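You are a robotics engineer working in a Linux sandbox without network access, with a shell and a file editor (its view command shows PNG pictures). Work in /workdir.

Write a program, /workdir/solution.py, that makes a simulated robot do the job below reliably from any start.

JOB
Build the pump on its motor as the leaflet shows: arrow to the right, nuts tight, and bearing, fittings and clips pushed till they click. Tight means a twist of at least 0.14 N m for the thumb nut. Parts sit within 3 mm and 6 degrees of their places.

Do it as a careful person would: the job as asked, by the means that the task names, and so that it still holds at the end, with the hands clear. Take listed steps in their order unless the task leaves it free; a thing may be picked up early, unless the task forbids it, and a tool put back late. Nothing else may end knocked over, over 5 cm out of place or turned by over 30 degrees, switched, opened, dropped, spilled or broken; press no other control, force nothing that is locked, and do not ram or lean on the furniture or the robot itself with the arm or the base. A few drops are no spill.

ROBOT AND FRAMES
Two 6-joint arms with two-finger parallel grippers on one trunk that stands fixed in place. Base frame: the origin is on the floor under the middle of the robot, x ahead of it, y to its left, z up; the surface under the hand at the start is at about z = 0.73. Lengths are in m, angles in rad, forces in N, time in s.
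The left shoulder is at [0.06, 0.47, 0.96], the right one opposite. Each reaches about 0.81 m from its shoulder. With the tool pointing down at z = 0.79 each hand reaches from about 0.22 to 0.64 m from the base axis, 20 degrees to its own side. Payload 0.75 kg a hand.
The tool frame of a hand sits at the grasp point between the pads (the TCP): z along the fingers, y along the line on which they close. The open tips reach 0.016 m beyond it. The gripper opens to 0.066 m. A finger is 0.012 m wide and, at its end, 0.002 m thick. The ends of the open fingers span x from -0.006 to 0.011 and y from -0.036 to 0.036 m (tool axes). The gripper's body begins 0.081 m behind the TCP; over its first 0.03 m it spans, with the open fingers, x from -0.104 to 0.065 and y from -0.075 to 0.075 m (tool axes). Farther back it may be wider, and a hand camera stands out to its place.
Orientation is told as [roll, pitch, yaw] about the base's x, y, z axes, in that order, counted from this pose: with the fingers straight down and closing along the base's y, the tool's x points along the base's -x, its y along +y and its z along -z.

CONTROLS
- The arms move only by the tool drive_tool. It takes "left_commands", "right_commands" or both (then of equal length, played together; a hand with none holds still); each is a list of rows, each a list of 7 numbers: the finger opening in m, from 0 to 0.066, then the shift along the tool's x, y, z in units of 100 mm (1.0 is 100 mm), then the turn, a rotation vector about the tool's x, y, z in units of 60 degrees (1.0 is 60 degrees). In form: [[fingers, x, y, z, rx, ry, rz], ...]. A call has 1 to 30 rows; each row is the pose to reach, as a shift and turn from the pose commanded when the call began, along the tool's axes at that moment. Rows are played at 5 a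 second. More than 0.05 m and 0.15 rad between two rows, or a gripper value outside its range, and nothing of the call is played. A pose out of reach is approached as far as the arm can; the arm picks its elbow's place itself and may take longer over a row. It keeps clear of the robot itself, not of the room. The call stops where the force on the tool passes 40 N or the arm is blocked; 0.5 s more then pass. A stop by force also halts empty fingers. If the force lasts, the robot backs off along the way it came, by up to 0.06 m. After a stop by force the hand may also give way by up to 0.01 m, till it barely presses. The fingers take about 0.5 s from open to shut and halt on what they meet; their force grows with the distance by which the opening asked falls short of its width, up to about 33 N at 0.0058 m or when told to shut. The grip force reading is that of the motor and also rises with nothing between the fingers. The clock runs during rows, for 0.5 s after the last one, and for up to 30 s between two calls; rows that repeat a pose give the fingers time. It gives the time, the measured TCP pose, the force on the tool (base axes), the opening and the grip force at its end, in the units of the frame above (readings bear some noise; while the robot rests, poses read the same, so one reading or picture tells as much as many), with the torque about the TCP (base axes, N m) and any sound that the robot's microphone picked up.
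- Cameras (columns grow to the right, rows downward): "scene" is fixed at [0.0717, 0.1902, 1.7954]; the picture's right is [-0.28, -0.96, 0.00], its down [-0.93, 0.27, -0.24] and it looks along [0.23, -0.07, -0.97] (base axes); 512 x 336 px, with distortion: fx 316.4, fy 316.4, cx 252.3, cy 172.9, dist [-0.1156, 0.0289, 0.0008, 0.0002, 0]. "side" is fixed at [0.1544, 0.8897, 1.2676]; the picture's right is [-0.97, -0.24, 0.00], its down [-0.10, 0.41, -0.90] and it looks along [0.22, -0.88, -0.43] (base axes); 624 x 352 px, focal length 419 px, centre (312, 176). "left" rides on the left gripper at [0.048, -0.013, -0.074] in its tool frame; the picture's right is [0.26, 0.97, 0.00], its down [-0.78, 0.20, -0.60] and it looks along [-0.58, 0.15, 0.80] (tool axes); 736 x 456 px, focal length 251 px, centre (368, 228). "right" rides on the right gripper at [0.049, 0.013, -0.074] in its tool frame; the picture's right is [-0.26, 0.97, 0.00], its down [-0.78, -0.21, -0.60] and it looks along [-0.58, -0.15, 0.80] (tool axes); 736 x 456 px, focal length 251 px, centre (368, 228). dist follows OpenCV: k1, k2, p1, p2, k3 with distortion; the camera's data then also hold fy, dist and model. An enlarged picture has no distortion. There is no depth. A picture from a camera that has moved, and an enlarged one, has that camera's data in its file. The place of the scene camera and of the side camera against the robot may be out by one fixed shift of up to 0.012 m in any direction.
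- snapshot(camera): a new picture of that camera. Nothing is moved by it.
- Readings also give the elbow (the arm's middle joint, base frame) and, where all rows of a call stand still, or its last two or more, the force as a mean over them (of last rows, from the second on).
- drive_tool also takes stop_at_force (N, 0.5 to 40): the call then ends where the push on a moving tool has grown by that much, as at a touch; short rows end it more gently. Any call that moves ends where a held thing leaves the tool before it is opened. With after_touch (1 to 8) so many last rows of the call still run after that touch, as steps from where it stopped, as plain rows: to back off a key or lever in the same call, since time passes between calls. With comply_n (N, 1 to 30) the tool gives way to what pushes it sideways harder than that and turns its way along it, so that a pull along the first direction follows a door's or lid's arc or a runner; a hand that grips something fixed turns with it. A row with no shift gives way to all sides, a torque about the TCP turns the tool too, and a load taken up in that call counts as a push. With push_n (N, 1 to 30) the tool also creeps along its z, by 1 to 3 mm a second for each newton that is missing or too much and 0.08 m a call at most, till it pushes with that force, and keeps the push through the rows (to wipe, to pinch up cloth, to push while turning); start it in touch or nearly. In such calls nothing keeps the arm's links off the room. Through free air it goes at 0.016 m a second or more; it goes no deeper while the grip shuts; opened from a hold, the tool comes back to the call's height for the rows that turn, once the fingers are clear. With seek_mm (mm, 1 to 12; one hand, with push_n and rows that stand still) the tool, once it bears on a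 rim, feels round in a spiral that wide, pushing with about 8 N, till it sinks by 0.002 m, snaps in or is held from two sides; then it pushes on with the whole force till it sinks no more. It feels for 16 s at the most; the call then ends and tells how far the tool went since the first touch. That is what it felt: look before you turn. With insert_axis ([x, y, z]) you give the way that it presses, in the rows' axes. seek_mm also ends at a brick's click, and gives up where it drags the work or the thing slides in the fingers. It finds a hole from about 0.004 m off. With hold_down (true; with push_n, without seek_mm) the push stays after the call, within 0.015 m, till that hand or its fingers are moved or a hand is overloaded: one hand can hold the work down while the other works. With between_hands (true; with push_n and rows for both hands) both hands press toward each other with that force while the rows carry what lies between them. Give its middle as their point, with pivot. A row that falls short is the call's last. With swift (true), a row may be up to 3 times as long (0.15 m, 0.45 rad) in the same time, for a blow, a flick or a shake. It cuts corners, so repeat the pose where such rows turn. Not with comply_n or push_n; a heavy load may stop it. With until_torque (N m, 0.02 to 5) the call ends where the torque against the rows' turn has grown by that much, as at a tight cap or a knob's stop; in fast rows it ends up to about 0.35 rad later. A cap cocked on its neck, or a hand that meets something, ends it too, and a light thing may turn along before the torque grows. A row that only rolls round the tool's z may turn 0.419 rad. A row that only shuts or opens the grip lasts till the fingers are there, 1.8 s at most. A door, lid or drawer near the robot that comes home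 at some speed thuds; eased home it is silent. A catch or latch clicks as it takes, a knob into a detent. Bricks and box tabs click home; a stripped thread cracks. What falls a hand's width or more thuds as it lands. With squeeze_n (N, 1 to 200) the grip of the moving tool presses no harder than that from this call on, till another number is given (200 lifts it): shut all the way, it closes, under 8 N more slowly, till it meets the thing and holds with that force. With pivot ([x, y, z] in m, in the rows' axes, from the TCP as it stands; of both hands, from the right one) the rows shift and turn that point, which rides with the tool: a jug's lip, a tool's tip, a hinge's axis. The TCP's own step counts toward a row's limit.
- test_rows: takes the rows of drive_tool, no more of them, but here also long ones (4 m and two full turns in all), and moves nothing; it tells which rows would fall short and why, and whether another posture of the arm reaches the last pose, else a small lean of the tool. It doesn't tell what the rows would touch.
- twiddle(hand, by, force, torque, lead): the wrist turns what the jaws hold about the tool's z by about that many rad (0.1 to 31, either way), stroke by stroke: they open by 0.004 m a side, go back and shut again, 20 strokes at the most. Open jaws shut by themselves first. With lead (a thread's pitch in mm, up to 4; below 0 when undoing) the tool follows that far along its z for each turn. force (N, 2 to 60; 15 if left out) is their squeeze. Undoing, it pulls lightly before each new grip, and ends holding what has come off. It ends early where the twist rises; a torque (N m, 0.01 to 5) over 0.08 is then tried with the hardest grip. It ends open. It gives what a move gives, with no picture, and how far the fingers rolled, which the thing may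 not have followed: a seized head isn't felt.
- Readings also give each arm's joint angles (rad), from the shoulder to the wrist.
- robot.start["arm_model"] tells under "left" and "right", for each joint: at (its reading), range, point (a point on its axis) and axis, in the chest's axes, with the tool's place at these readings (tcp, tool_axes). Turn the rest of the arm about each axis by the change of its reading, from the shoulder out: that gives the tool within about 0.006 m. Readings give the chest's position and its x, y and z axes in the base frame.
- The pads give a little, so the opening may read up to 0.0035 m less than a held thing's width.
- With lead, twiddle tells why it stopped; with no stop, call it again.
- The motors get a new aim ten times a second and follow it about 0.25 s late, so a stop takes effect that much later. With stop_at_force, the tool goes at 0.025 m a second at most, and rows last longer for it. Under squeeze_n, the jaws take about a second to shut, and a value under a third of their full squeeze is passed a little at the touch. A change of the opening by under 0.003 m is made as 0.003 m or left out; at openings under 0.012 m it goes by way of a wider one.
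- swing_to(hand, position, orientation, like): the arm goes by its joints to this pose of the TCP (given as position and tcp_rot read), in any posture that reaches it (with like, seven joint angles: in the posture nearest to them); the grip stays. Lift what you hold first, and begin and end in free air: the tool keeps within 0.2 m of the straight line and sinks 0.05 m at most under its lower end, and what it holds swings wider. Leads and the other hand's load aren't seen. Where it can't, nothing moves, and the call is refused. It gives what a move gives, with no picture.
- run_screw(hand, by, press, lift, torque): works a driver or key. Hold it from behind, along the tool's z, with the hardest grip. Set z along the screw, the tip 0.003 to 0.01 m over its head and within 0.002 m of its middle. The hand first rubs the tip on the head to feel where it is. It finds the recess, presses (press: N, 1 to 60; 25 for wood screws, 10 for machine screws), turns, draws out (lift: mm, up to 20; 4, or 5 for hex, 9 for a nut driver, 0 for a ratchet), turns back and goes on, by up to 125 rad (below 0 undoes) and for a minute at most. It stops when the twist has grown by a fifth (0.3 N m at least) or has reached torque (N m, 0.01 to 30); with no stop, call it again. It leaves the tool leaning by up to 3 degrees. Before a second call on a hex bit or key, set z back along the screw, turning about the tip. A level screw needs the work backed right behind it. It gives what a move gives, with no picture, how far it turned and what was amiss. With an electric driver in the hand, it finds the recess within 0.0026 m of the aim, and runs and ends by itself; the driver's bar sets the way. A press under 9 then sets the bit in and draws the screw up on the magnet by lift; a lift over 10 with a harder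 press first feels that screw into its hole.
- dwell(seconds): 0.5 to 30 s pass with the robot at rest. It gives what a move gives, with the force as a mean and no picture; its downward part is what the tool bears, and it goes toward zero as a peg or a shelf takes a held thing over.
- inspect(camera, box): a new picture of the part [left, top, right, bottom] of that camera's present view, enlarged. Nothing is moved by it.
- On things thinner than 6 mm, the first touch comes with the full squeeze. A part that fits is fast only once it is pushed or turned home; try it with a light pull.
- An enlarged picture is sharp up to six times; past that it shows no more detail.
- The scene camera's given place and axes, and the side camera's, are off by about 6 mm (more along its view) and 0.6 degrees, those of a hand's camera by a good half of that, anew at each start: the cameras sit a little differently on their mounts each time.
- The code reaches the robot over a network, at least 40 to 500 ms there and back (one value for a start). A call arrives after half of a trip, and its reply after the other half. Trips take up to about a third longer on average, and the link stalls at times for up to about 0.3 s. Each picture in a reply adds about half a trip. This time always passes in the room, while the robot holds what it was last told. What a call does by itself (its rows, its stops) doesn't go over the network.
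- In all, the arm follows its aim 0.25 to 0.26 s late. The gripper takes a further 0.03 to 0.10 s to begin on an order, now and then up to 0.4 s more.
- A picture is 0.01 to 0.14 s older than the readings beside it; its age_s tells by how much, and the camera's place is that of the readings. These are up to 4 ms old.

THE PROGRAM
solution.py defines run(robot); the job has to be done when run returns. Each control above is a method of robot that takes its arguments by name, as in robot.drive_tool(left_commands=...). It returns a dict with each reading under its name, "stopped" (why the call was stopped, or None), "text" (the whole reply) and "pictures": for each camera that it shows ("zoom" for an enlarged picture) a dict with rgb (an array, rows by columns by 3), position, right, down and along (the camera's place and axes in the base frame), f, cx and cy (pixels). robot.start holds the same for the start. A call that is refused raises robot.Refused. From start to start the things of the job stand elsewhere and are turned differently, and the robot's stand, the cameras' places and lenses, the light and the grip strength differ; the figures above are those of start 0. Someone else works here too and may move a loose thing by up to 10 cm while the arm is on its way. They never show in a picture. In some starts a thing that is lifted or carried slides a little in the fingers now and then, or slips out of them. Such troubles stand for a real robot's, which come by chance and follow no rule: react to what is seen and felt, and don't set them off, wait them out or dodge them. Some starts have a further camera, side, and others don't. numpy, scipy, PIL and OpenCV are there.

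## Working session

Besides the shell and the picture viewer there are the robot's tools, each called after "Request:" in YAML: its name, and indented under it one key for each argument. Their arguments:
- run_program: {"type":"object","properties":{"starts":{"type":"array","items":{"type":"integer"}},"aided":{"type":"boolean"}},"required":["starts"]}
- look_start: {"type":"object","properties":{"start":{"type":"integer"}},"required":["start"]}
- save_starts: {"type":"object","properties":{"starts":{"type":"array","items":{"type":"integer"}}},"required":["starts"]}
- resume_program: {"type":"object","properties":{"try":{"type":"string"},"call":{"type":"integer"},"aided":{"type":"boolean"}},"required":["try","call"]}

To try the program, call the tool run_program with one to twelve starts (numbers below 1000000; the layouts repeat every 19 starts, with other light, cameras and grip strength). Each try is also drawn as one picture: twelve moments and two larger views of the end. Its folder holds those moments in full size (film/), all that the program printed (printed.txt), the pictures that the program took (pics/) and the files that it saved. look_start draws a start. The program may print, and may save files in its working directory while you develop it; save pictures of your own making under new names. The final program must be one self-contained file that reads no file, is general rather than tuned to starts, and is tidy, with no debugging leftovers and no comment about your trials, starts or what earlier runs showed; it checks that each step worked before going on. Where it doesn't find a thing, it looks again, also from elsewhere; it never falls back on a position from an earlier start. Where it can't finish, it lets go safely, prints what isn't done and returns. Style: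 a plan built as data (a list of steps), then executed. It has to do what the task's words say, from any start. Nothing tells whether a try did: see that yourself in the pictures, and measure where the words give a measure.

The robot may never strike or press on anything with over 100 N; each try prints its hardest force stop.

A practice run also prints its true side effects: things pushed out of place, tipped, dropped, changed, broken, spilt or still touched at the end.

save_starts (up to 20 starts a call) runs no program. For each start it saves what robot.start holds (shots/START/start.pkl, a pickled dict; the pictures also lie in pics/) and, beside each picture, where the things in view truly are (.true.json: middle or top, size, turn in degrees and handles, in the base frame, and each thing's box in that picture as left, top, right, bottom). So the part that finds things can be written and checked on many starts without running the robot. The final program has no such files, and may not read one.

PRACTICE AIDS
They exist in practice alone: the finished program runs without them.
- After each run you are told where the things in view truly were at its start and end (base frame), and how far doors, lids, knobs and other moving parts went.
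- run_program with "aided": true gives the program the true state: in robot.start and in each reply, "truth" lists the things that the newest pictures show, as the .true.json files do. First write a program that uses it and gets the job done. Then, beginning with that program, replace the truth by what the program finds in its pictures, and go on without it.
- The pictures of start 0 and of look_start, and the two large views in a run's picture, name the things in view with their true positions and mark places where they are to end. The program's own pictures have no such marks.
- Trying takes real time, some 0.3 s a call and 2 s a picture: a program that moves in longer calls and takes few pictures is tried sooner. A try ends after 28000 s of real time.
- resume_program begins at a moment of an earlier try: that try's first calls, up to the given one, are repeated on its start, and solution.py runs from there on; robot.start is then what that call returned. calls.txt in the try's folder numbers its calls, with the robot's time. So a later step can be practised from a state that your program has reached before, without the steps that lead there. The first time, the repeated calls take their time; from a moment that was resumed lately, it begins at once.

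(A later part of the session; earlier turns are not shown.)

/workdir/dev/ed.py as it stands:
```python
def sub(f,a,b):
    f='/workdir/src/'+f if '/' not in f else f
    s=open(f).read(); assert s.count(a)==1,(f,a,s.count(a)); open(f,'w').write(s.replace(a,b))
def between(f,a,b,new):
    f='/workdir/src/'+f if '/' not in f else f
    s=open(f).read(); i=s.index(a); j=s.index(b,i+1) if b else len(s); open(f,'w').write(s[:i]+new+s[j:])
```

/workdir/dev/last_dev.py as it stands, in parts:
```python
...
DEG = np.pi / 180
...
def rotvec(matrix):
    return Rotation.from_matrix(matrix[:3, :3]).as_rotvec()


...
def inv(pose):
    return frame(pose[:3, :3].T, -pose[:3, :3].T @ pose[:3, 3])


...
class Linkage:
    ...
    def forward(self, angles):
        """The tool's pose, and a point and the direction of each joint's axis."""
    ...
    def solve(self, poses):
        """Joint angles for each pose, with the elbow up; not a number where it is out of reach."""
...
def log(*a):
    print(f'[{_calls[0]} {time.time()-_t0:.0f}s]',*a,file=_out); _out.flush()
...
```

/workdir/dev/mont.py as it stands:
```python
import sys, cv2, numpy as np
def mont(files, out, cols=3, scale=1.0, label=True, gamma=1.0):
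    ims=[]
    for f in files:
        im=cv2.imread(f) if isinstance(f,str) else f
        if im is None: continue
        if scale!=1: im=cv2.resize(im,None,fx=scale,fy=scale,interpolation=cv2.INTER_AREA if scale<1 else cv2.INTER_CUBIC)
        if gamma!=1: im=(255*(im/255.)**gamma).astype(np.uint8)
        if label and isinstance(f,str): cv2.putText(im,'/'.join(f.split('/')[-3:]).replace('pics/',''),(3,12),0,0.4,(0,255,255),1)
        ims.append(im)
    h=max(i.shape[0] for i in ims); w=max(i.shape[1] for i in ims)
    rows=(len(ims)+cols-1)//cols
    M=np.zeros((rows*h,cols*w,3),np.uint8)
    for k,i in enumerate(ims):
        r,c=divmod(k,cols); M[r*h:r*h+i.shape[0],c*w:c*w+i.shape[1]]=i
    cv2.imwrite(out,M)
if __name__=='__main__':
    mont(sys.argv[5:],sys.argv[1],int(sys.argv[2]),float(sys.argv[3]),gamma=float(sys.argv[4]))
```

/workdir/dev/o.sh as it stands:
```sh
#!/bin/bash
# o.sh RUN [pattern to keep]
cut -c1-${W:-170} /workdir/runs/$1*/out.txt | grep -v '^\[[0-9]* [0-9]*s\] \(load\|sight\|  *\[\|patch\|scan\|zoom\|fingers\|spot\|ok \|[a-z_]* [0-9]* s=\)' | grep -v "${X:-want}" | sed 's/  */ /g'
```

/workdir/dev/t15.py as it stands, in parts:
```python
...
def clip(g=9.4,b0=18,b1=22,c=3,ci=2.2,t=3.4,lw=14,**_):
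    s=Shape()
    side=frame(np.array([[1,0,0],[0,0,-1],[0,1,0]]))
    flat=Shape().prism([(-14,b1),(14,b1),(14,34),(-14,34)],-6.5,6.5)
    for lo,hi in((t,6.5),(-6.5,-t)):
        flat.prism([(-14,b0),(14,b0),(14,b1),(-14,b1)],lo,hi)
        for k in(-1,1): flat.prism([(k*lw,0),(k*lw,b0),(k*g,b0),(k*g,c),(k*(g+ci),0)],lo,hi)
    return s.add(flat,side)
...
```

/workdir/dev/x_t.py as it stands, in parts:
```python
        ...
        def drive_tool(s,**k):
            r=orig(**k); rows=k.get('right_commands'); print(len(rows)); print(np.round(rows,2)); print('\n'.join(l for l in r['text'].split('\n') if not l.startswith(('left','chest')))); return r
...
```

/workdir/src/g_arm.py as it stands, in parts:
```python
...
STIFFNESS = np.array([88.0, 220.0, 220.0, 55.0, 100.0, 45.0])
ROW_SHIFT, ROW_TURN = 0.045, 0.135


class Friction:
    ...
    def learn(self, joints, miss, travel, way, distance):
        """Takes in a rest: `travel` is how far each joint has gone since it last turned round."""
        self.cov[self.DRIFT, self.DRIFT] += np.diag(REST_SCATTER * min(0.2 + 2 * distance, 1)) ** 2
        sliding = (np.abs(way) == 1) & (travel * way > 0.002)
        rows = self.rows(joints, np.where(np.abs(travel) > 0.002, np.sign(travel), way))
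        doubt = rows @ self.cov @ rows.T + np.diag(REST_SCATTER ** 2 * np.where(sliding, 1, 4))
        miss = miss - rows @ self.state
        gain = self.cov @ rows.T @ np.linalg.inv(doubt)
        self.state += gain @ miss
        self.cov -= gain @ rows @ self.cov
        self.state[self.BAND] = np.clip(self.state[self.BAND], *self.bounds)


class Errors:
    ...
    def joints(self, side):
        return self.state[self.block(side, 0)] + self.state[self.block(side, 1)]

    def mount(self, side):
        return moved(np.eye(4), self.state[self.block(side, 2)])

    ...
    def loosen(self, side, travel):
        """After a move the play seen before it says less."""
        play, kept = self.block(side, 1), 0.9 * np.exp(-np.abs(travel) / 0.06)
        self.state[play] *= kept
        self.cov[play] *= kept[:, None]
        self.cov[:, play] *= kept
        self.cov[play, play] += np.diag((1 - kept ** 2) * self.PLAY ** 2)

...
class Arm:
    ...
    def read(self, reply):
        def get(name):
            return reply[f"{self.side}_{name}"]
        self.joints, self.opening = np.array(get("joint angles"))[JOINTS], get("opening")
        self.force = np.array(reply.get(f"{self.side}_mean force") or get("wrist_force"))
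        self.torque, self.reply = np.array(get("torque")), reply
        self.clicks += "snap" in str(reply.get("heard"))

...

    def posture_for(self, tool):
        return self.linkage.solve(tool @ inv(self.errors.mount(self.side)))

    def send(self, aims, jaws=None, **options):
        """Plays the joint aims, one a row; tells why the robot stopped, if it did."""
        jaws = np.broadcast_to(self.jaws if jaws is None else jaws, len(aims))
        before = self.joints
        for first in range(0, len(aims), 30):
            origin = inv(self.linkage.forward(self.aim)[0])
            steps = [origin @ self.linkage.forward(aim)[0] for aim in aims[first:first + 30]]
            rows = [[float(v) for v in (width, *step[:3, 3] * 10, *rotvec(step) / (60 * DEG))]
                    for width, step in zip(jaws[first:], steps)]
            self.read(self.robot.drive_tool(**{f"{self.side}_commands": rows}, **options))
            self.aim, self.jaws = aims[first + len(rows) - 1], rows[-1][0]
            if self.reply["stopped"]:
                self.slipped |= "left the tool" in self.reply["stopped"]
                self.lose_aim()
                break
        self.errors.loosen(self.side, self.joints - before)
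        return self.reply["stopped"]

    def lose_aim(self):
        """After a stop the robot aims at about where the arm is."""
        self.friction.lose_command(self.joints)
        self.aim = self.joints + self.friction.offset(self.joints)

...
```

Request:
resume_program:
  try: "051_start23"
  call: 1559

```text
start 23: the program ran to its end; ended at 2525 s after 2 calls; force stops 1, the hardest at 48 N; side effects: none; picture: runs/054_start23/film.png
truly, at the start (base frame, m): bearing housing middle [0.342, -0.119, 0.741], turned 2.0 degrees; pump diaphragm middle [0.64, 0.094, 0.735], turned 116.0 degrees; valve plate middle [0.312, 0.301, 0.736], turned -9.0 degrees; valve cartridge middle [0.329, 0.112, 0.739], turned 136.0 degrees; valve cartridge middle [0.441, 0.159, 0.739], turned -33.0 degrees; valve cartridge middle [0.429, 0.127, 0.739], turned 125.0 degrees; valve cartridge middle [0.524, 0.309, 0.739], turned -94.0 degrees; pump cover middle [0.354, -0.006, 0.745], turned 90.0 degrees; drive bearing middle [0.419, 0.035, 0.737], turned 3.0 degrees; thumb nut middle [0.555, -0.116, 0.737], turned -78.0 degrees; thumb nut middle [0.473, -0.258, 0.737], turned -101.0 degrees; thumb nut middle [0.468, -0.112, 0.737], turned -173.0 degrees; thumb nut middle [0.6, -0.127, 0.737], turned -61.0 degrees; port fitting middle [0.385, 0.41, 0.742], turned 109.0 degrees; port clip middle [0.534, -0.193, 0.737], turned 86.0 degrees; port fitting middle [0.42, -0.183, 0.742], turned 119.0 degrees
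truly, at the end (base frame, m): bearing housing middle [0.51, -0.001, 0.833], turned -89.0 degrees; pump diaphragm middle [0.511, -0.001, 0.842], turned 179.0 degrees; valve plate middle [0.51, -0.001, 0.854], turned -90.0 degrees; valve cartridge middle [0.526, -0.001, 0.861], turned 143.0 degrees; valve cartridge middle [0.51, 0.015, 0.861], turned -126.0 degrees; valve cartridge middle [0.51, -0.016, 0.861], turned 78.0 degrees; valve cartridge middle [0.494, -0.001, 0.862], turned -40.0 degrees; pump cover middle [0.511, 0.0, 0.875], turned -90.0 degrees; drive bearing middle [0.51, 0.0, 0.829], turned 60.0 degrees; thumb nut middle [0.488, -0.022, 0.897], turned -67.0 degrees; thumb nut middle [0.532, -0.022, 0.897], turned -171.0 degrees; thumb nut middle [0.488, 0.022, 0.897], turned 139.0 degrees; thumb nut middle [0.532, 0.022, 0.897], turned -52.0 degrees; port fitting middle [0.385, 0.41, 0.742], turned 109.0 degrees; port clip middle [0.534, -0.193, 0.737], turned 86.0 degrees; port fitting middle [0.42, -0.183, 0.742], turned 119.0 degrees
3 -0.22  0.14 -0.49  0.01 -0.    0.  ]
 [ 0.03 -0.29  0.19 -0.63  0.01 -0.    0.  ]
 [ 0.03 -0.36  0.24 -0.77  0.01 -0.    0.  ]
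 [ 0.03 -0.36  0.24 -0.77  0.01 -0.    0.  ]
 [ 0.03 -0.21  0.39 -0.78 -0.05  0.09 -0.05]
 [ 0.03 -0.07  0.54 -0.81 -0.11  0.19 -0.09]
 [ 0.03  0.08  0.68 -0.88 -0.17  0.28 -0.13]
 [ 0.03  0.21  0.81 -0.96 -0.24  0.38 -0.16]
 [ 0.03  0.33  0.94 -1.07 -0.3   0.47 -0.19]
 [ 0.03  0.44  1.06 -1.21 -0.37  0.56 -0.2 ]
 [ 0.03  0.53  1.18 -1.36 -0.43  0.64 -0.21]
 [ 0.03  0.6   1.3  -1.52 -0.5   0.73 -0.21]
 [ 0.03  0.64  1.41 -1.7  -0.57  0.81 -0.2 ]
 [ 0.03  0.64  1.41 -1.7  -0.57  0.81 -0.2 ]
 [ 0.03  0.77  1.39 -1.53 -0.57  0.81 -0.2 ]
 [ 0.03  0.95  1.35 -1.28 -0.6   0.82 -0.19]
 [ 0.03  1.05  1.33 -1.13 -0.6   0.82 -0.2 ]
 [ 0.03  1.16  1.3  -0.97 -0.6   0.82 -0.2 ]
 [ 0.03  1.27  1.28 -0.82 -0.6   0.82 -0.2 ]
 [ 0.03  1.38  1.26 -0.66 -0.6   0.82 -0.2 ]
 [ 0.03  1.49  1.23 -0.51 -0.6   0.82 -0.21]
 [ 0.03  1.6   1.21 -0.36 -0.6   0.82 -0.21]
 [ 0.03  1.69  1.17 -0.21 -0.59  0.82 -0.21]
 [ 0.03  1.8   1.15 -0.05 -0.59  0.82 -0.21]
 [ 0.03  1.9   1.13  0.1  -0.59  0.82 -0.21]
 [ 0.03  1.9   1.13  0.1  -0.59  0.82 -0.21]
 [ 0.03  1.9   1.13  0.1  -0.59  0.82 -0.21]
 [ 0.03  1.9   1.13  0.1  -0.59  0.82 -0.21]]
clock: 2524.1
right_position: [0.4152, -0.1815, 1.012]
right_tcp_rot: [0.451, 0.028, 2.025]
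right_wrist_force: [2.0, 1.8, 0.7]
right_torque: [-0.01, -0.05, -0.02]
right_opening: 0.0302
right_finger_force: 0.1
right_joint angles: [0.654, 0.75, 0.0, 0.644, 0.075, 2.194, -1.333]
right_elbow: [0.2571, -0.3191, 1.139]
right hand out of reach, approached as far as the arm can: row 15 (row 15: joint 5 at its end (1 is at the shoulder); short by 0.017 m and 0.087 rad)
right joints allow a turn about the tool's z of: [4.363, -1.571]
stops so far: 1, the hardest at 48 N
1
[[ 0.03  0.02  0.02 -0.05  0.01 -0.    0.01]]
clock: 2524.9
right_position: [0.4137, -0.182, 1.0178]
right_tcp_rot: [0.438, 0.023, 2.025]
right_wrist_force: [4.0, 3.1, 1.1]
right_torque: [-0.03, 0.02, 0.01]
right_opening: 0.0302
right_finger_force: 0.1
right_joint angles: [0.654, 0.733, 0.0, 0.651, 0.079, 2.19, -1.333]
right_elbow: [0.254, -0.321, 1.1429]
right joints allow a turn about the tool's z of: [4.363, -1.571]
stops so far: 1, the hardest at 48 N
[ 0.65  0.73  0.65  0.08  2.19 -1.33] [ 0.67  0.99  0.82  0.02  1.84 -1.39] [-0.    0.01  0.    0.03  0.08 -0.1   0.01  0.1   0.05  0.06 -0.16  0.1   0.    0.    0.01  0.    0.    0.    0.24  0.22  0.74  0.15  0.  ]
```

```bash
cd /workdir; grep -v "mark\|want" runs/051_start24/out.txt | awk '/STEP cartridge 4/{p=1} p' | cut -c1-150 | sed 's/  */ /g' | head -90
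```

```text
[428 818s] STEP cartridge 4
[430 821s] sight 264 s=0.75 z=1.4 n=836 [460.68 -48.65 732.16]
[430 822s] perch 265 s=0.82 z=1.3 n=51 [461.71 -64.51 868.78]
[430 863s] LEG cartridge right -176 True 0.0 [462.43 -63.94 859.83] 0.005
[433 878s] scan 266 [ 4.61 0.25 -0.4 ]
[433 878s] patch [566.3 -88.6 738. ] 150 [ 0.37 -0.11] ['cartridge', 'cartridge', 'cartridge']
[434 879s] [('cartridge', 0.12), ('cartridge', 0.18), ('cartridge', 0.1)]
[434 879s] cartridge 267 s=0.19 z=0.7 n=83 [580.48 -78.38 736.48]
[435 880s] sight 268 s=0.00 z=0.0 n=0 [461.71 -64.51 868.78]
[435 880s] SETBACK the cartridge isn't where it was
[436 880s] zoom 269 setback
[436 880s] SAVED setback2 call 436 clock None
[438 883s] sight 270 s=0.79 z=2.1 n=913 [461.24 -48.27 733.63]
[438 883s] perch 271 s=0.78 z=1.1 n=43 [460.68 -34.15 854.87]
[438 928s] LEG cartridge right 38 True 0.0 [460.63 -33.38 863.84] 0.005
[441 946s] scan 272 [ 4.89 0.23 -0.37]
[442 947s] sight 273 s=0.61 z=0.7 n=100 [462.54 -33.08 852.76]
[444 950s] sight 274 s=0.00 z=0.0 n=0 [462.47 -33.05 852.81]
[444 950s] SETBACK the cartridge isn't where it was
[445 950s] zoom 275 setback
[445 950s] SAVED setback3 call 445 clock None
[447 959s] sight 276 s=0.77 z=1.9 n=865 [460.37 -49.91 732.38]
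[447 959s] perch 277 s=0.72 z=1.0 n=40 [460.03 -34.12 858.65]
[447 961s] LEG cartridge right -15 True 3.41 [459.9 -34.19 867.64] 0.0
[450 967s] scan 278 [ 4.55 0.25 -0.4 ]
[450 967s] patch [533.16 -66.36 738. ] 386 [ 0.4 -0.1] ['bearing', 'cartridge', 'cartridge', 'cartridge']
[451 969s] [('bearing', 0.2), ('cartridge', 0.19), ('cartridge', 0.26), ('cartridge', 0.17)]
[451 969s] cartridge 279 s=0.28 z=1.1 n=58 [515.84 -52.23 736.27]
[452 970s] sight 280 s=0.68 z=1.4 n=105 [463.05 -31.47 853.8 ]
[454 972s] sight 281 s=0.64 z=1.0 n=74 [465.18 -32.14 852.07]
[454 972s] miss [-7.75 -5.77 28.03]
[456 977s] sight 282 s=0.00 z=0.0 n=0 [464.84 -31.9 852.09]
[456 977s] SETBACK the cartridge isn't where it was
[457 979s] zoom 283 setback
[457 979s] SAVED setback4 call 457 clock None
[459 988s] sight 284 s=0.77 z=1.5 n=832 [461.41 -48.56 733.05]
[459 989s] perch 285 s=0.73 z=1.2 n=55 [461. -64.16 852.91]
[459 1035s] LEG cartridge right 11 True 0.0 [461.16 -64.38 861.9 ] 0.005
[462 1053s] scan 286 [ 4.55 0.25 -0.41]
[463 1054s] sight 287 s=0.00 z=0.0 n=0 [461. -64.16 852.91]
[463 1054s] SETBACK the cartridge isn't where it was
[464 1055s] zoom 288 setback
[464 1055s] SAVED setback5 call 464 clock None
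[466 1058s] sight 289 s=0.79 z=2.0 n=895 [461.39 -48.35 733.2 ]
[466 1059s] perch 290 s=0.71 z=1.2 n=44 [476.26 -49.3 853.69]
[466 1099s] LEG cartridge right 26 True 0.0 [476.65 -48.57 862.65] 0.005
[469 1117s] scan 291 [ 4.85 0.23 -0.37]
[469 1117s] patch [535.34 -67.08 738. ] 362 [ 0.49 -0.18] ['cartridge', 'cartridge', 'cartridge']
[470 1119s] [('cartridge', 0.13), ('cartridge', 0.21), ('cartridge', 0.18)]
[470 1119s] cartridge 292 s=0.25 z=0.6 n=77 [539.9 -79.62 735.7 ]
[471 1120s] sight 293 s=0.00 z=0.0 n=0 [476.26 -49.3 853.69]
[471 1120s] SETBACK the cartridge isn't where it was
[472 1121s] zoom 294 setback
[472 1121s] SAVED setback6 call 472 clock None
[474 1124s] sight 295 s=0.79 z=1.8 n=897 [460.87 -49.57 732.33]
[474 1124s] perch 296 s=0.76 z=1.1 n=45 [460.67 -34.58 855.24]
[474 1173s] LEG cartridge right 22 True 0.0 [460.52 -33.74 864.2 ] 0.005
[477 1191s] scan 297 [ 4.6 0.25 -0.41]
[478 1192s] sight 298 s=0.64 z=0.7 n=88 [459.12 -32.92 854.63]
[480 1195s] sight 299 s=0.64 z=0.8 n=59 [460.53 -31.54 855.32]
[480 1195s] miss [ 8.41 -1.04 21.08]
[482 1197s] sight 300 s=0.50 z=0.6 n=57 [460.57 -32.51 853.52]
[482 1197s] miss [-1.26 -0.21 0.54]
[483 1211s] grip 0.0139 31.6
[484 1215s] ROBOT drive_tool stopped in row 6 (right hand): the force on the tool passed its limit at 47 N (the readings are from after the stop); 
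[486 1232s] load 301 s=0.29 z=1.9 n=35 [ 6.85 0.06 28.93]
[486 1233s] load 302 s=0.37 z=1.0 n=36 [ 6.14 -0.01 29.18]
[486 1233s] SETBACK the cartridge can't be made out in the fingers
[487 1235s] zoom 303 setback
[487 1235s] SAVED setback7 call 487 clock None
[488 1239s] SETBACK out of reach
[489 1241s] zoom 304 setback
[489 1241s] SAVED setback8 call 489 clock None
[489 1241s] SETBACK out of reach
[490 1243s] zoom 305 setback
[490 1243s] SAVED setback9 call 490 clock None
[490 1243s] SETBACK out of reach
[491 1244s] zoom 306 setback
[491 1244s] SAVED setback10 call 491 clock None
[491 1244s] SETBACK out of reach
[492 1246s] zoom 307 setback
[492 1246s] SAVED setback11 call 492 clock None
[492 1246s] FAILED out of reach
[493 1255s] ROBOT drive_tool stopped in row 5 (right hand): the force on the tool passed its limit at 53 N (the readings are from after the stop); 
[493 1255s] SETBACK the right arm was stopped on its way
[494 1255s] zoom 308 setback
[494 1255s] SAVED setback12 call 494 clock None
[495 1258s] ROBOT drive_tool stopped in row 5 (right hand): the force on the tool passed its limit at 48 N (the readings are from after the stop); 
[495 1258s] SETBACK the right arm was stopped on its way
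[496 1258s] zoom 309 setback
```

```bash
cd /workdir; grep -n "scan\|patch" runs/051_start20/out.txt | head -40 | cut -c1-140; f=runs/051_start20/fits; ls $f | grep scan | head -12 | tr '\n' ' '
```

```text
17:[47 63s] scan 16 [ 4.46  0.2  -0.34]
18:[47 63s] patch [568.17 171.1  738.  ] 4251 [-0.15  0.23] ['bearing housing', 'valve plate', 'cover', 'holder']
21:[48 65s] patch [470.73 142.29 738.  ] 3978 [ 0.15 -0.31] ['diaphragm']
24:[49 66s] patch [447.78  25.48 738.  ] 3316 [-0.16  0.25] ['bearing housing', 'valve plate', 'cover', 'fitting', 'holder']
27:[50 69s] patch [ 560.77 -333.56  738.  ] 1781 [-0.4   0.61] ['clip', 'clip', 'clip', 'clip']
30:[51 71s] patch [472.64 261.59 738.  ] 1442 [-0.16  0.23] ['bearing housing', 'valve plate', 'cover', 'fitting']
33:[52 76s] patch [ 499.33 -137.99  738.  ] 494 [ 0.29 -0.05] ['bearing', 'cartridge', 'cartridge', 'cartridge']
36:[53 77s] patch [ 512.97 -147.45  738.  ] 232 [ 0.29 -0.05] ['bearing', 'cartridge', 'cartridge', 'cartridge']
39:[54 78s] patch [ 486.79 -129.29  738.  ] 233 [ 0.3  -0.05] ['bearing', 'cartridge', 'cartridge', 'cartridge']
42:[55 81s] patch [ 530.86 -216.47  738.  ] 432 [ 0.09 -0.48] ['thumb nut', 'thumb nut', 'thumb nut']
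45:[56 83s] patch [ 478.4  -294.01  738.  ] 407 [ 0.1  -0.49] ['thumb nut', 'thumb nut', 'thumb nut']
48:[57 84s] patch [537.95  72.87 738.  ] 306 [0.45 0.03] ['cartridge', 'cartridge', 'cartridge']
52:[58 86s] patch [504.96 -30.   738.  ] 278 [0.41 0.06] ['cartridge', 'cartridge', 'cartridge']
56:[61 91s] scan 29 [ 4.5   0.2  -0.33]
57:[61 91s] patch [316.92 134.59 738.  ] 9335 [-0.26  0.32] ['bearing housing', 'valve plate', 'cover', 'holder']
60:[62 93s] patch [299.26  26.15 738.  ] 5880 [-0.16  0.26] ['bearing housing', 'valve plate', 'cover', 'holder']
64:[63 96s] patch [ 409.23 -471.08  738.  ] 1862 [-0.41  0.6 ] ['clip', 'clip', 'clip', 'clip']
67:[64 100s] patch [ 319.68 -335.61  738.  ] 1425 [-0.16  0.23] ['bearing housing', 'valve plate', 'cover', 'fitting']
70:[65 105s] patch [ 390.77 -236.33  738.  ] 421 [ 0.09 -0.47] ['thumb nut', 'thumb nut', 'thumb nut']
73:[66 106s] patch [ 230.47 -197.74  738.  ] 355 [ 0.06 -0.39] ['thumb nut', 'thumb nut', 'thumb nut']
76:[67 108s] patch [245.2    1.62 738.  ] 303 [-0.04  0.08] ['bearing', 'fitting']
79:[68 110s] patch [288.93 -68.02 738.  ] 197 [0.31 0.14] ['cartridge', 'cartridge', 'cartridge']
83:[69 112s] patch [ 517.7  -150.88  738.  ] 159 [ 0.17 -0.04] ['cartridge', 'cartridge', 'cartridge']
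86:[72 117s] scan 39 [ 4.41  0.2  -0.34]
87:[72 117s] patch [251.96  -3.06 738.  ] 951 [-0.04  0.09] ['bearing', 'bearing housing', 'valve plate', 'fitting']
90:[73 120s] patch [258.67  -8.81 738.  ] 398 [-0.03  0.09] ['bearing', 'fitting']
93:[74 122s] patch [245.    2.9 738. ] 400 [-0.04  0.08] ['bearing', 'fitting']
96:[75 124s] patch [ 503.75 -141.5   738.  ] 489 [ 0.19 -0.03] ['bearing', 'cartridge', 'cartridge', 'cartridge']
99:[76 127s] patch [ 514.86 -148.95  738.  ] 227 [ 0.18 -0.03] ['bearing', 'cartridge', 'cartridge', 'cartridge']
102:[77 129s] patch [ 492.74 -134.13  738.  ] 229 [ 0.19 -0.03] ['bearing', 'cartridge', 'cartridge', 'cartridge']
105:[80 135s] scan 46 [ 4.4   0.2  -0.34]
106:[80 135s] patch [254.55  -7.63 738.  ] 1106 [-0.04  0.08] ['bearing', 'bearing housing', 'valve plate', 'fitting']
109:[81 137s] patch [263.28 -11.63 738.  ] 555 [-0.04  0.09] ['bearing', 'fitting']
112:[82 140s] patch [244.81  -3.17 738.  ] 526 [-0.04  0.08] ['bearing', 'fitting']
115:[83 142s] patch [ 409.8  -665.06  738.  ] 69 [ 0.03 -0.08] []
116:[85 144s] scan 50 [ 4.45  0.2  -0.34]
117:[85 144s] patch [ 653.39 -346.46  738.  ] 760 [-0.1   0.15] ['bearing', 'fitting']
120:[86 147s] patch [ 657.97 -380.19  738.  ] 342 [-0.1   0.16] ['bearing', 'fitting']
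123:[87 148s] patch [ 648.67 -311.64  738.  ] 333 [-0.09  0.15] ['bearing', 'fitting']
126:[88 151s] patch [ 494.63 -137.79  738.  ] 994 [ 0.22 -0.03] ['bearing', 'diaphragm']
0016_scan.jpg 0029_scan.jpg 0039_scan.jpg 0046_scan.jpg 0050_scan.jpg 0061_scan.jpg 0065_scan.jpg 0067_scan.jpg 0068_scan.jpg 0069_scan.jpg 0074_scan.jpg 0078_scan.jpg 
```

```bash
cd /workdir; f=runs/051_start20/fits; python3 dev/mont.py dev/m.png 2 0.8 1.0 $f/0029_* $f/0039_* $f/0046_* $f/0065_* $f/0067_* $f/0068_*
```

```text
(no output)
```

View /workdir/dev/m.png

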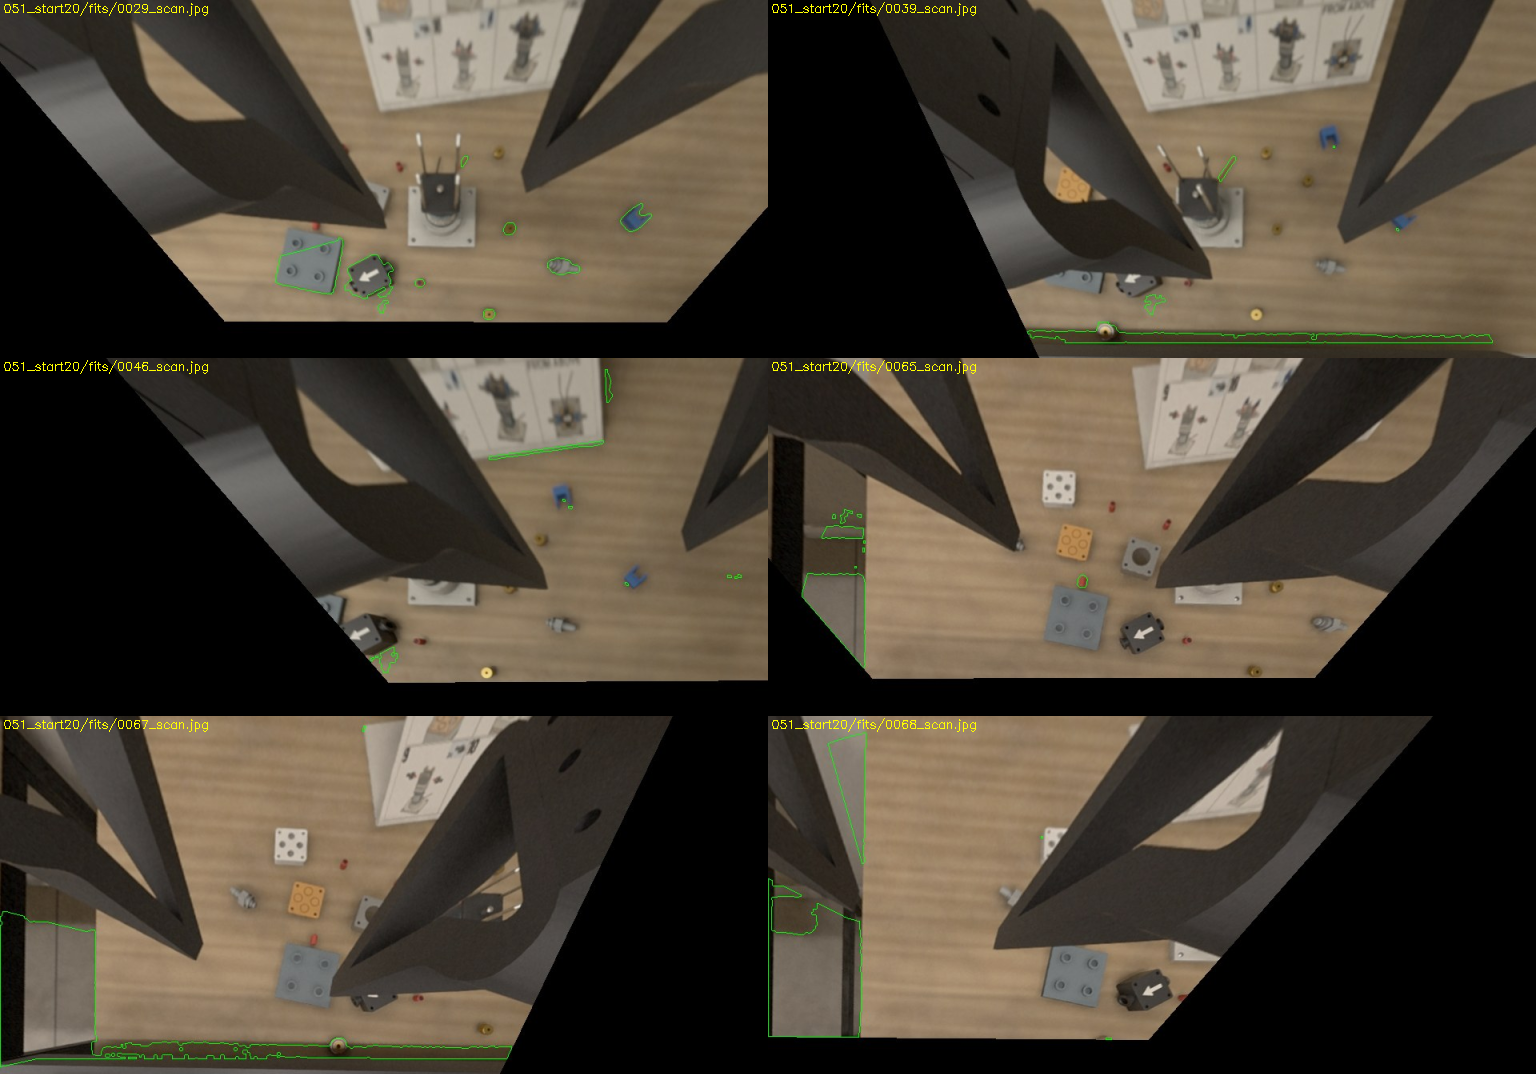

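```bash
cd /workdir; for s in 19 32; do X='want\|mark\|BEND\|read' W=150 dev/o.sh 051_start$s | awk '/STEP cover/{p=1} /STEP thumb/{p=0} p' | sed 's/(\[/ /; s/\], / /' ; done
```

```text
[519 1121s] STEP cover
[519 1121s] LEG cover left 30 True 0.24 [267.84 -81.23 745.6 ] 0.0
[522 1127s] gone cover [267.84 -81.23 745.6 ]
[522 1128s] SETBACK the cover has been moved
[523 1129s] SAVED setback1 call 523 clock None
[539 1162s] LEG cover left 30 True 0.28 [289.99 -1.88 745.7 ] 0.0
[546 1174s] miss [11.59 -1.01 22.19]
[548 1177s] miss [-0.1 0.09 0.81]
[549 1179s] grip 0.0573 33.2
[551 1182s] held [-0. -0.15 -0.02 0.02 0.02 -0.04] [-0.1 -0.01 0.79 -0.3 0.02 -0.25]
[553 1190s] J [-1.9 1.2 53.1 0.1 0.3 -0. ] F [-3. 2. -2.] [ 0.462, 0.002, 0.928 -90.0, 1)]
[555 1193s] J [ 0.6 2.1 45.1 0.2 -0.2 0.2] F [ 3. -1. -1.] [ 0.463, 0.0, 0.921 -90.0, 0)]
[557 1197s] J [-1.6 -0.5 42.8 -0. 0.2 -0.1] F [ 0. 0. -2.] [ 0.46, 0.002, 0.919 -90.0, 1)]
[559 1200s] J [-0.7 -0.8 43.7 -0.3 0. 0.1] F [-2. 2. -2.] [ 0.46, 0.001, 0.919 -90.0, 1)]
[561 1203s] J [ 0.6 0.8 39.9 0.1 -0.4 0.2] F [-2. 1. -1.] [ 0.462, 0.0, 0.915 -90.0, 0)]
[563 1207s] J [ 1.3 0.3 36.8 0.2 -0.4 0.1] F [-0. 0. -1.] [ 0.461, -0.001, 0.912 -90.0, 0)]
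[565 1210s] J [ 1. 0.9 44.5 0.2 -0.2 -0.1] F [ 3. -2. -0.] [ 0.462, -0.001, 0.92 -90.0, 0)]
[567 1215s] J [ 0.7 -0.5 33. -0.1 -0. 0.1] F [ 2. -3. -1.] [ 0.46, 0.0, 0.91 -90.0, 0)]
[569 1218s] J [ 0.4 -0.8 11.8 -0.1 -0.1 -0.2] F [ 1. -1. -1.] [ 0.46, 0.0, 0.887 -90.0, 0)]
[571 1228s] J [ 0.7 -0.2 7.4 0.1 -0.8 -0.2] F [-3. 1. 3.] [ 0.461, 0.0, 0.883 -90.0, 0)]
[573 1238s] J [-0.5 -0.8 6.5 -0.1 -0.2 -0. ] F [-1. 0. 3.] [ 0.46, 0.001, 0.882 -90.0, 0)]
[578 1262s] CHECK cover [ 0.29 0.01 4.65 0. 0. -0.18]
[578 1262s] PUSH left 22.5 0.01
[583 1271s] tip [0.05 0.18 1.59]
[588 1289s] pushed 4 [-1.91 0.51 5.86] [-0.17 1.09 -4.02]
[590 1301s] pushed 8 [ 1.87 -2.3 11.02] [-0.56 0.98 -4.43]
[592 1316s] pushed 14 [ 1.68 -2.08 17. ] [-0.78 1.11 -4.5 ]
[596 1332s] CHECK cover [ 0.87 -0.17 4.1 0. 0. -0.09]
[596 1332s] SETBACK the cover stands proud of its seat
[597 1333s] SAVED setback2 call 597 clock None
[598 1334s] CHECK cover [ 1.21 -0.15 4.11 -0. 0. -0.07]
[598 1334s] PUSH left 22.5 0.01
[603 1341s] tip [-1.46 -1.56 -0.07]
[605 1344s] tip [ 0.21 -0.91 1.5 ]
[610 1365s] pushed 4 [ 1.15 -0.55 5.13] [ 0.28 0.44 -9.03]
[612 1389s] pushed 8 [-3.07 3.85 14.17] [ 0.56 0.81 -8.83]
[614 1411s] pushed 14 [-1.03 1.47 19.63] [ 0.54 1.02 -9.87]
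[618 1428s] CHECK cover [ 0.67 -0.03 -0.3 -0. -0. 0.04]
[619 1428s] SAVED cover call 619 clock None
[481 876s] STEP cover
[481 876s] LEG cover right 15 True 0.14 [ 501.58 -304.57 745.31] 0.0
[487 884s] miss [ 5.93 0.35 24.71]
[489 887s] miss [-0.25 -2.07 -0.62]
[491 888s] miss [-0.15 -1.06 -0.86]
[492 890s] grip 0.0571 33.3
[494 893s] held [-0.02 1.14 -0.17 -0.26 0.08 0.08] [-0.16 0.03 -1.03 -0.04 0.13 0.03]
[497 904s] J [-0.6 1.8 56.6 0.3 -0. 0.2] F [ 1. 0. -0.] [ 0.463, -0.049, 0.93 -90.0, 0)]
[499 908s] J [ 0.4 -0.4 44.5 -0.1 -0. 0.1] F [-1. -3. -1.] [ 0.46, -0.05, 0.919 -90.0, 0)]
[501 911s] J [-0.6 0.1 33.1 0.1 0. 0. ] F [ 1. 2. -1.] [ 0.461, -0.049, 0.907 -90.0, 0)]
[503 916s] J [ 0.3 -0.7 11.3 -0.2 -0.2 0.2] F [-0. -2. -2.] [ 0.46, -0.05, 0.885 -90.0, 0)]
[505 925s] J [-0.7 0.5 9.6 0.2 0.6 0.1] F [-4. -3. 7.] [ 0.461, -0.049, 0.883 -90.0, 0)]
[507 934s] J [0.8 0. 9.2 0.1 0. 0.2] F [-1. -1. 5.] [ 0.46, -0.05, 0.883 -90.0, 0)]
[512 954s] CHECK cover [-0.2 0.59 7.36 -0. -0. -0.18]
[512 954s] PUSH right -14.999999999999998 0.01
[518 964s] tip [-1.47 0.01 2.15]
[520 966s] tip [ 0.31 -1.8 -1.18]
[522 968s] tip [-1.83 0.79 2.36]
[524 971s] tip [ 1.17 -1.28 -0.44]
[529 988s] pushed 4 [0.5 0.23 6.8 ] [-0.02 0.51 -3.53]
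[531 999s] pushed 8 [ 0.42 0.41 11.13] [ 0.05 0.42 -3.79]
[533 1011s] pushed 14 [ 0.81 0.85 16.37] [ 0.04 0.44 -4.49]
[537 1026s] CHECK cover [-0.2 0.59 7.56 0. -0. -0.18]
[537 1026s] SETBACK the cover stands proud of its seat
[538 1027s] SAVED setback1 call 538 clock None
[539 1028s] CHECK cover [-0.2 0.59 7.47 0. 0. -0.18]
[539 1028s] PUSH right -14.999999999999998 0.01
[544 1034s] tip [-0.77 1.21 3.72]
[546 1036s] tip [ 0.76 -0.75 1.17]
[551 1053s] pushed 4 [1.68 1.26 7.01] [-0.97 1.87 -3.73]
[553 1065s] pushed 8 [2.12 2.99 9.79] [-0.84 1.53 -3.71]
[555 1077s] pushed 14 [ 1.5 1.99 16.34] [-0.67 1.19 -4.26]
[559 1087s] CHECK cover [-0.2 0.59 1.14 0. 0. -0.18]
[560 1088s] SAVED cover call 560 clock None
```

```bash
cd /workdir; grep -v "want\|mark" runs/051_start32/out.txt | awk '/^\[66[4-9] /{p=1} /^\[68[3-9] /{p=0} p' | cut -c1-130| sed 's/  */ /g'; echo; grep -v "want\|mark" runs/051_start32/out.txt | awk '/^\[126[4-9] /{p=1} /^\[128[3-9] /{p=0} p' | cut -c1-130| sed 's/  */ /g'; echo;  grep -v "want\|mark" runs/051_start19/out.txt | awk '/^\[94[0-9] /{p=1} /^\[95[2-9] /{p=0} p' | cut -c1-130| sed 's/  */ /g'; grep -v "want\|mark" runs/051_start19/out.txt | awk '/^\[133[3-9] /{p=1} /^\[134[4-9] /{p=0} p' | cut -c1-130| sed 's/  */ /g'
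```

```text
[665 1311s] twist 3.87 0.074 [ 0.5 0.8 -3.2] [([0.482, -0.028, 0.899], -178.0, 0)]
[666 1315s] twist 4.01 -0.048 [-2.4 -3.2 -4.1] [([0.482, -0.028, 0.898], 133.0, 0)]
[669 1320s] sight 401 s=0.70 z=2.4 n=783 [459.04 -47.89 733.6 ]
[671 1326s] sight 402 s=0.71 z=2.6 n=799 [459.93 -49.62 732.12]
[673 1329s] sight 403 s=0.70 z=1.9 n=788 [459.36 -48.56 733.17]
[675 1333s] SETBACK the fingers don't find the thumb nut 1
[676 1334s] zoom 404 setback
[676 1334s] SAVED setback2 call 676 clock None
[677 1335s] sight 405 s=0.73 z=1.1 n=708 [458.97 -48.25 732.15]
[677 1335s] sight 406 s=0.59 z=1.0 n=77 [481.29 -26.47 892.7 ]
[677 1335s] CHECK thumb nut 1 [ 0.52 0.67 1.96 -0.97 -0.38 -0. ]
[677 1336s] STROKES right 29.99999999999999 20
[680 1340s] sight 407 s=0.72 z=2.3 n=769 [459.48 -48.48 733.38]
[682 1344s] sight 408 s=0.69 z=2.1 n=813 [459.35 -48.51 733.36]

[1266 2791s] TIGHT [0.19 0.17] 6.836111111111109
[1267 2792s] sight 581 s=0.62 z=1.5 n=672 [459.29 -49.6 731.39]
[1267 2792s] sight 582 s=0.73 z=1.9 n=135 [436.69 -25.67 889.6 ]
[1267 2792s] CHECK thumb nut 3 [-0.11 1.44 -1.03 -2.35 -0.25 -0. ]
[1268 2792s] zoom 583 done
[1268 2792s] SAVED thumb_nut_3 call 1268 clock None
[1268 2792s] STEP thumb nut 4
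[1268 2794s] STROKES right 11.999999999999986 24
[1271 2797s] sight 584 s=0.59 z=1.2 n=889 [459.15 -48.92 733.11]
[1273 2799s] sight 585 s=0.56 z=0.6 n=819 [459.77 -49.1 732.98]
[1275 2801s] sight 586 s=0.55 z=1.3 n=887 [460.15 -48.89 733.17]
[1277 2803s] SETBACK the fingers don't find the thumb nut 4
[1278 2804s] zoom 587 setback
[1278 2804s] SAVED setback3 call 1278 clock None
[1278 2805s] STROKES right 11.999999999999986 24
[1281 2809s] sight 588 s=0.58 z=1.3 n=838 [460.39 -48.5 733.44]

[940 2179s] twist 6.03 0.207 [0.1 0.1 3. ] [([0.482, 0.022, 0.897], -177.0, 0), ([0.438, -0.022, 0.897], -91.0, 0)]
[941 2184s] twist 6.07 0.162 [-0.3 0. 2.3] [([0.482, 0.022, 0.897], -177.0, 0), ([0.438, -0.022, 0.897], -96.0, 0)]
[942 2189s] twist 6.11 0.086 [-2.1 -1.1 1.2] [([0.482, 0.022, 0.897], -177.0, 0), ([0.438, -0.022, 0.897], -96.0, 0)]
[945 2194s] sight 512 s=0.48 z=1.3 n=770 [456.78 0.1 732.55]
[947 2206s] ROBOT drive_tool stopped in row 4 (right hand): the held thing left the tool; the commanded pose is now the measure
[947 2206s] twist 6.18 -0.027 [-0.7 0.2 1.2] [([0.482, 0.022, 0.897], -177.0, 0), ([0.438, -0.022, 0.897], -96.0, 0)]
[950 2210s] sight 513 s=0.47 z=1.4 n=763 [456.62 1.12 733.42]
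[1333 3115s] sight 631 s=0.56 z=2.5 n=855 [456.82 0.25 731.99]
[1335 3125s] sight 632 s=0.57 z=1.9 n=854 [455.85 -0.47 732.82]
[1338 3139s] twist 6.08 0.064 [ 0.9 -0.7 5.2] [([0.482, 0.022, 0.897], -178.0, 0), ([0.482, -0.022, 0.897], -28.0, 0), ([0.438
[1339 3147s] twist 6.16 -0.027 [0.1 1.4 5.3] [([0.482, 0.022, 0.897], -180.0, 0), ([0.482, -0.022, 0.897], -28.0, 0), ([0.438, 
[1340 3155s] twist 6.23 -0.133 [ 2.8 -0.6 -0.2] [([0.482, 0.022, 0.897], -180.0, 0), ([0.482, -0.022, 0.897], -28.0, 0), ([0.43
[1341 3163s] ROBOT drive_tool stopped in row 5 (left hand): the held thing left the tool; the commanded pose is now the measure
[1341 3163s] twist 6.31 -0.007 [-0.9 1.2 0.9] [([0.482, 0.022, 0.897], -180.0, 0), ([0.482, -0.022, 0.897], -28.0, 0), ([0.43
```

```bash
cd /workdir; cp -r src dev/src_051; cat dev/ed.py; python3 - <<'E'
from dev.ed import *
# arm
f='src/g_arm.py'
sub(f,'''ROW_SHIFT, ROW_TURN = 0.045, 0.135
''','''END_ROOM = np.array([0.1, 0.025, 0.025, 0.1, 0.067, 0.1])
ROW_SHIFT, ROW_TURN, ASTRAY = 0.045, 0.135, 0.25
PUSH_SHARES = (0.4, 0.7, 1, 1, 1, 1, 0.6, 0.3)
''')
sub(f,'''        miss = miss - rows @ self.state
        gain =''','''        miss = miss - rows @ self.state
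        doubt *= np.sqrt(max(miss @ np.linalg.solve(doubt, miss) / 60, 1))
        gain =''')
sub(f,'''    def posture_for(self, tool):
        return self.linkage.solve(tool @ inv(self.errors.mount(self.side)))
''','''    def limits(self):
        return self.linkage.limits.T + self.errors.joints(self.side)

    def posture_for(self, tool):
        """The posture for each pose, with every joint kept short of its ends."""
        low, high = self.limits()
        return np.clip(self.linkage.solve(tool @ inv(self.errors.mount(self.side))), low + END_ROOM, high - END_ROOM)
''')
between(f,'''        before = self.joints
        for first''','''    def lose_aim''','''        before, stopped = self.joints, None
        for first in range(0, len(aims), 30):
            origin = inv(self.linkage.forward(self.aim)[0])
            steps = [origin @ self.linkage.forward(aim)[0] for aim in aims[first:first + 30]]
            rows = [[float(v) for v in (width, *step[:3, 3] * 10, *rotvec(step) / (60 * DEG))]
                    for width, step in zip(jaws[first:], steps)]
            reply = self.robot.drive_tool(**{f"{self.side}_commands": rows})
            self.read(reply)
            self.aim, self.jaws = aims[first + len(rows) - 1], rows[-1][0]
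            short = "out of reach" in reply["text"] or np.abs(self.joints - self.aim).max() > ASTRAY
            stopped = reply["stopped"] or ("a row fell short" if short else None)
            if stopped:
                log("   STOP", stopped, self.joints, self.aim)
                self.slipped |= "left the tool" in stopped
                self.lose_aim()
                break
        self.errors.loosen(self.side, self.joints - before)
        return stopped

''')
E
sed -n '/def send/,/def spaced/p' src/g_arm.py; grep -n "options\|\.reply" src/*.py
```

```text
def sub(f,a,b):
    f='/workdir/src/'+f if '/' not in f else f
    s=open(f).read(); assert s.count(a)==1,(f,a,s.count(a)); open(f,'w').write(s.replace(a,b))
def between(f,a,b,new):
    f='/workdir/src/'+f if '/' not in f else f
    s=open(f).read(); i=s.index(a); j=s.index(b,i+1) if b else len(s); open(f,'w').write(s[:i]+new+s[j:])
    def send(self, aims, jaws=None, **options):
        """Plays the joint aims, one a row; tells why the robot stopped, if it did."""
        jaws = np.broadcast_to(self.jaws if jaws is None else jaws, len(aims))
        before, stopped = self.joints, None
        for first in range(0, len(aims), 30):
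            origin = inv(self.linkage.forward(self.aim)[0])
            steps = [origin @ self.linkage.forward(aim)[0] for aim in aims[first:first + 30]]
            rows = [[float(v) for v in (width, *step[:3, 3] * 10, *rotvec(step) / (60 * DEG))]
                    for width, step in zip(jaws[first:], steps)]
            reply = self.robot.drive_tool(**{f"{self.side}_commands": rows})
            self.read(reply)
            self.aim, self.jaws = aims[first + len(rows) - 1], rows[-1][0]
            short = "out of reach" in reply["text"] or np.abs(self.joints - self.aim).max() > ASTRAY
            stopped = reply["stopped"] or ("a row fell short" if short else None)
            if stopped:
                log("   STOP", stopped, self.joints, self.aim)
                self.slipped |= "left the tool" in stopped
                self.lose_aim()
                break
        self.errors.loosen(self.side, self.joints - before)
        return stopped

    def lose_aim(self):
        """After a stop the robot aims at about where the arm is."""
        self.friction.lose_command(self.joints)
        self.aim = self.joints + self.friction.offset(self.joints)

    def spaced(self, aims):
src/g_arm.py:140:        self.torque, self.reply = np.array(get("torque")), reply
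src/g_arm.py:160:    def send(self, aims, jaws=None, **options):
src/g_arm.py:202:    def follow(self, postures, free=True, settle=3, **options):
src/g_arm.py:214:        stopped = self.send(rows, **options)
src/g_arm.py:230:    def glide(self, tool, pace=0.008, **options):
src/g_arm.py:231:        return self.follow(self.line(self.tool(), tool, pace), **options)
src/g_arm.py:233:    def press(self, force, point, tool=None, shares=(0.4, 0.7, 1, 1, 1), **options):
src/g_arm.py:243:        return self.send(self.spaced(aims), **options)
src/g_arm.py:251:    def grip(self, width, **options):
src/g_arm.py:252:        return self.send([self.aim] * 3, np.clip(width, 0, WIDEST), **options)
src/i_bench.py:198:        options = [(kind, rest, 0.96 ** rank) for kind in KINDS for rank, rest in enumerate(kind.rests)
src/i_bench.py:200:        log("patch", place * 1000, round(area * 1e6), tint, [k.name for k, *_ in options])
src/i_bench.py:201:        if not options:
src/i_bench.py:203:        view = arm.look(place[None], 2 * max(kind.radius for kind, *_ in options))
src/i_bench.py:206:        for kind, rest, usual in options:
src/k_work.py:147:        log("   grip", arm.opening, arm.reply[arm.side + "_finger_force"])
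src/l_join.py:196:            if done() or arm.reply["stopped"]:
```

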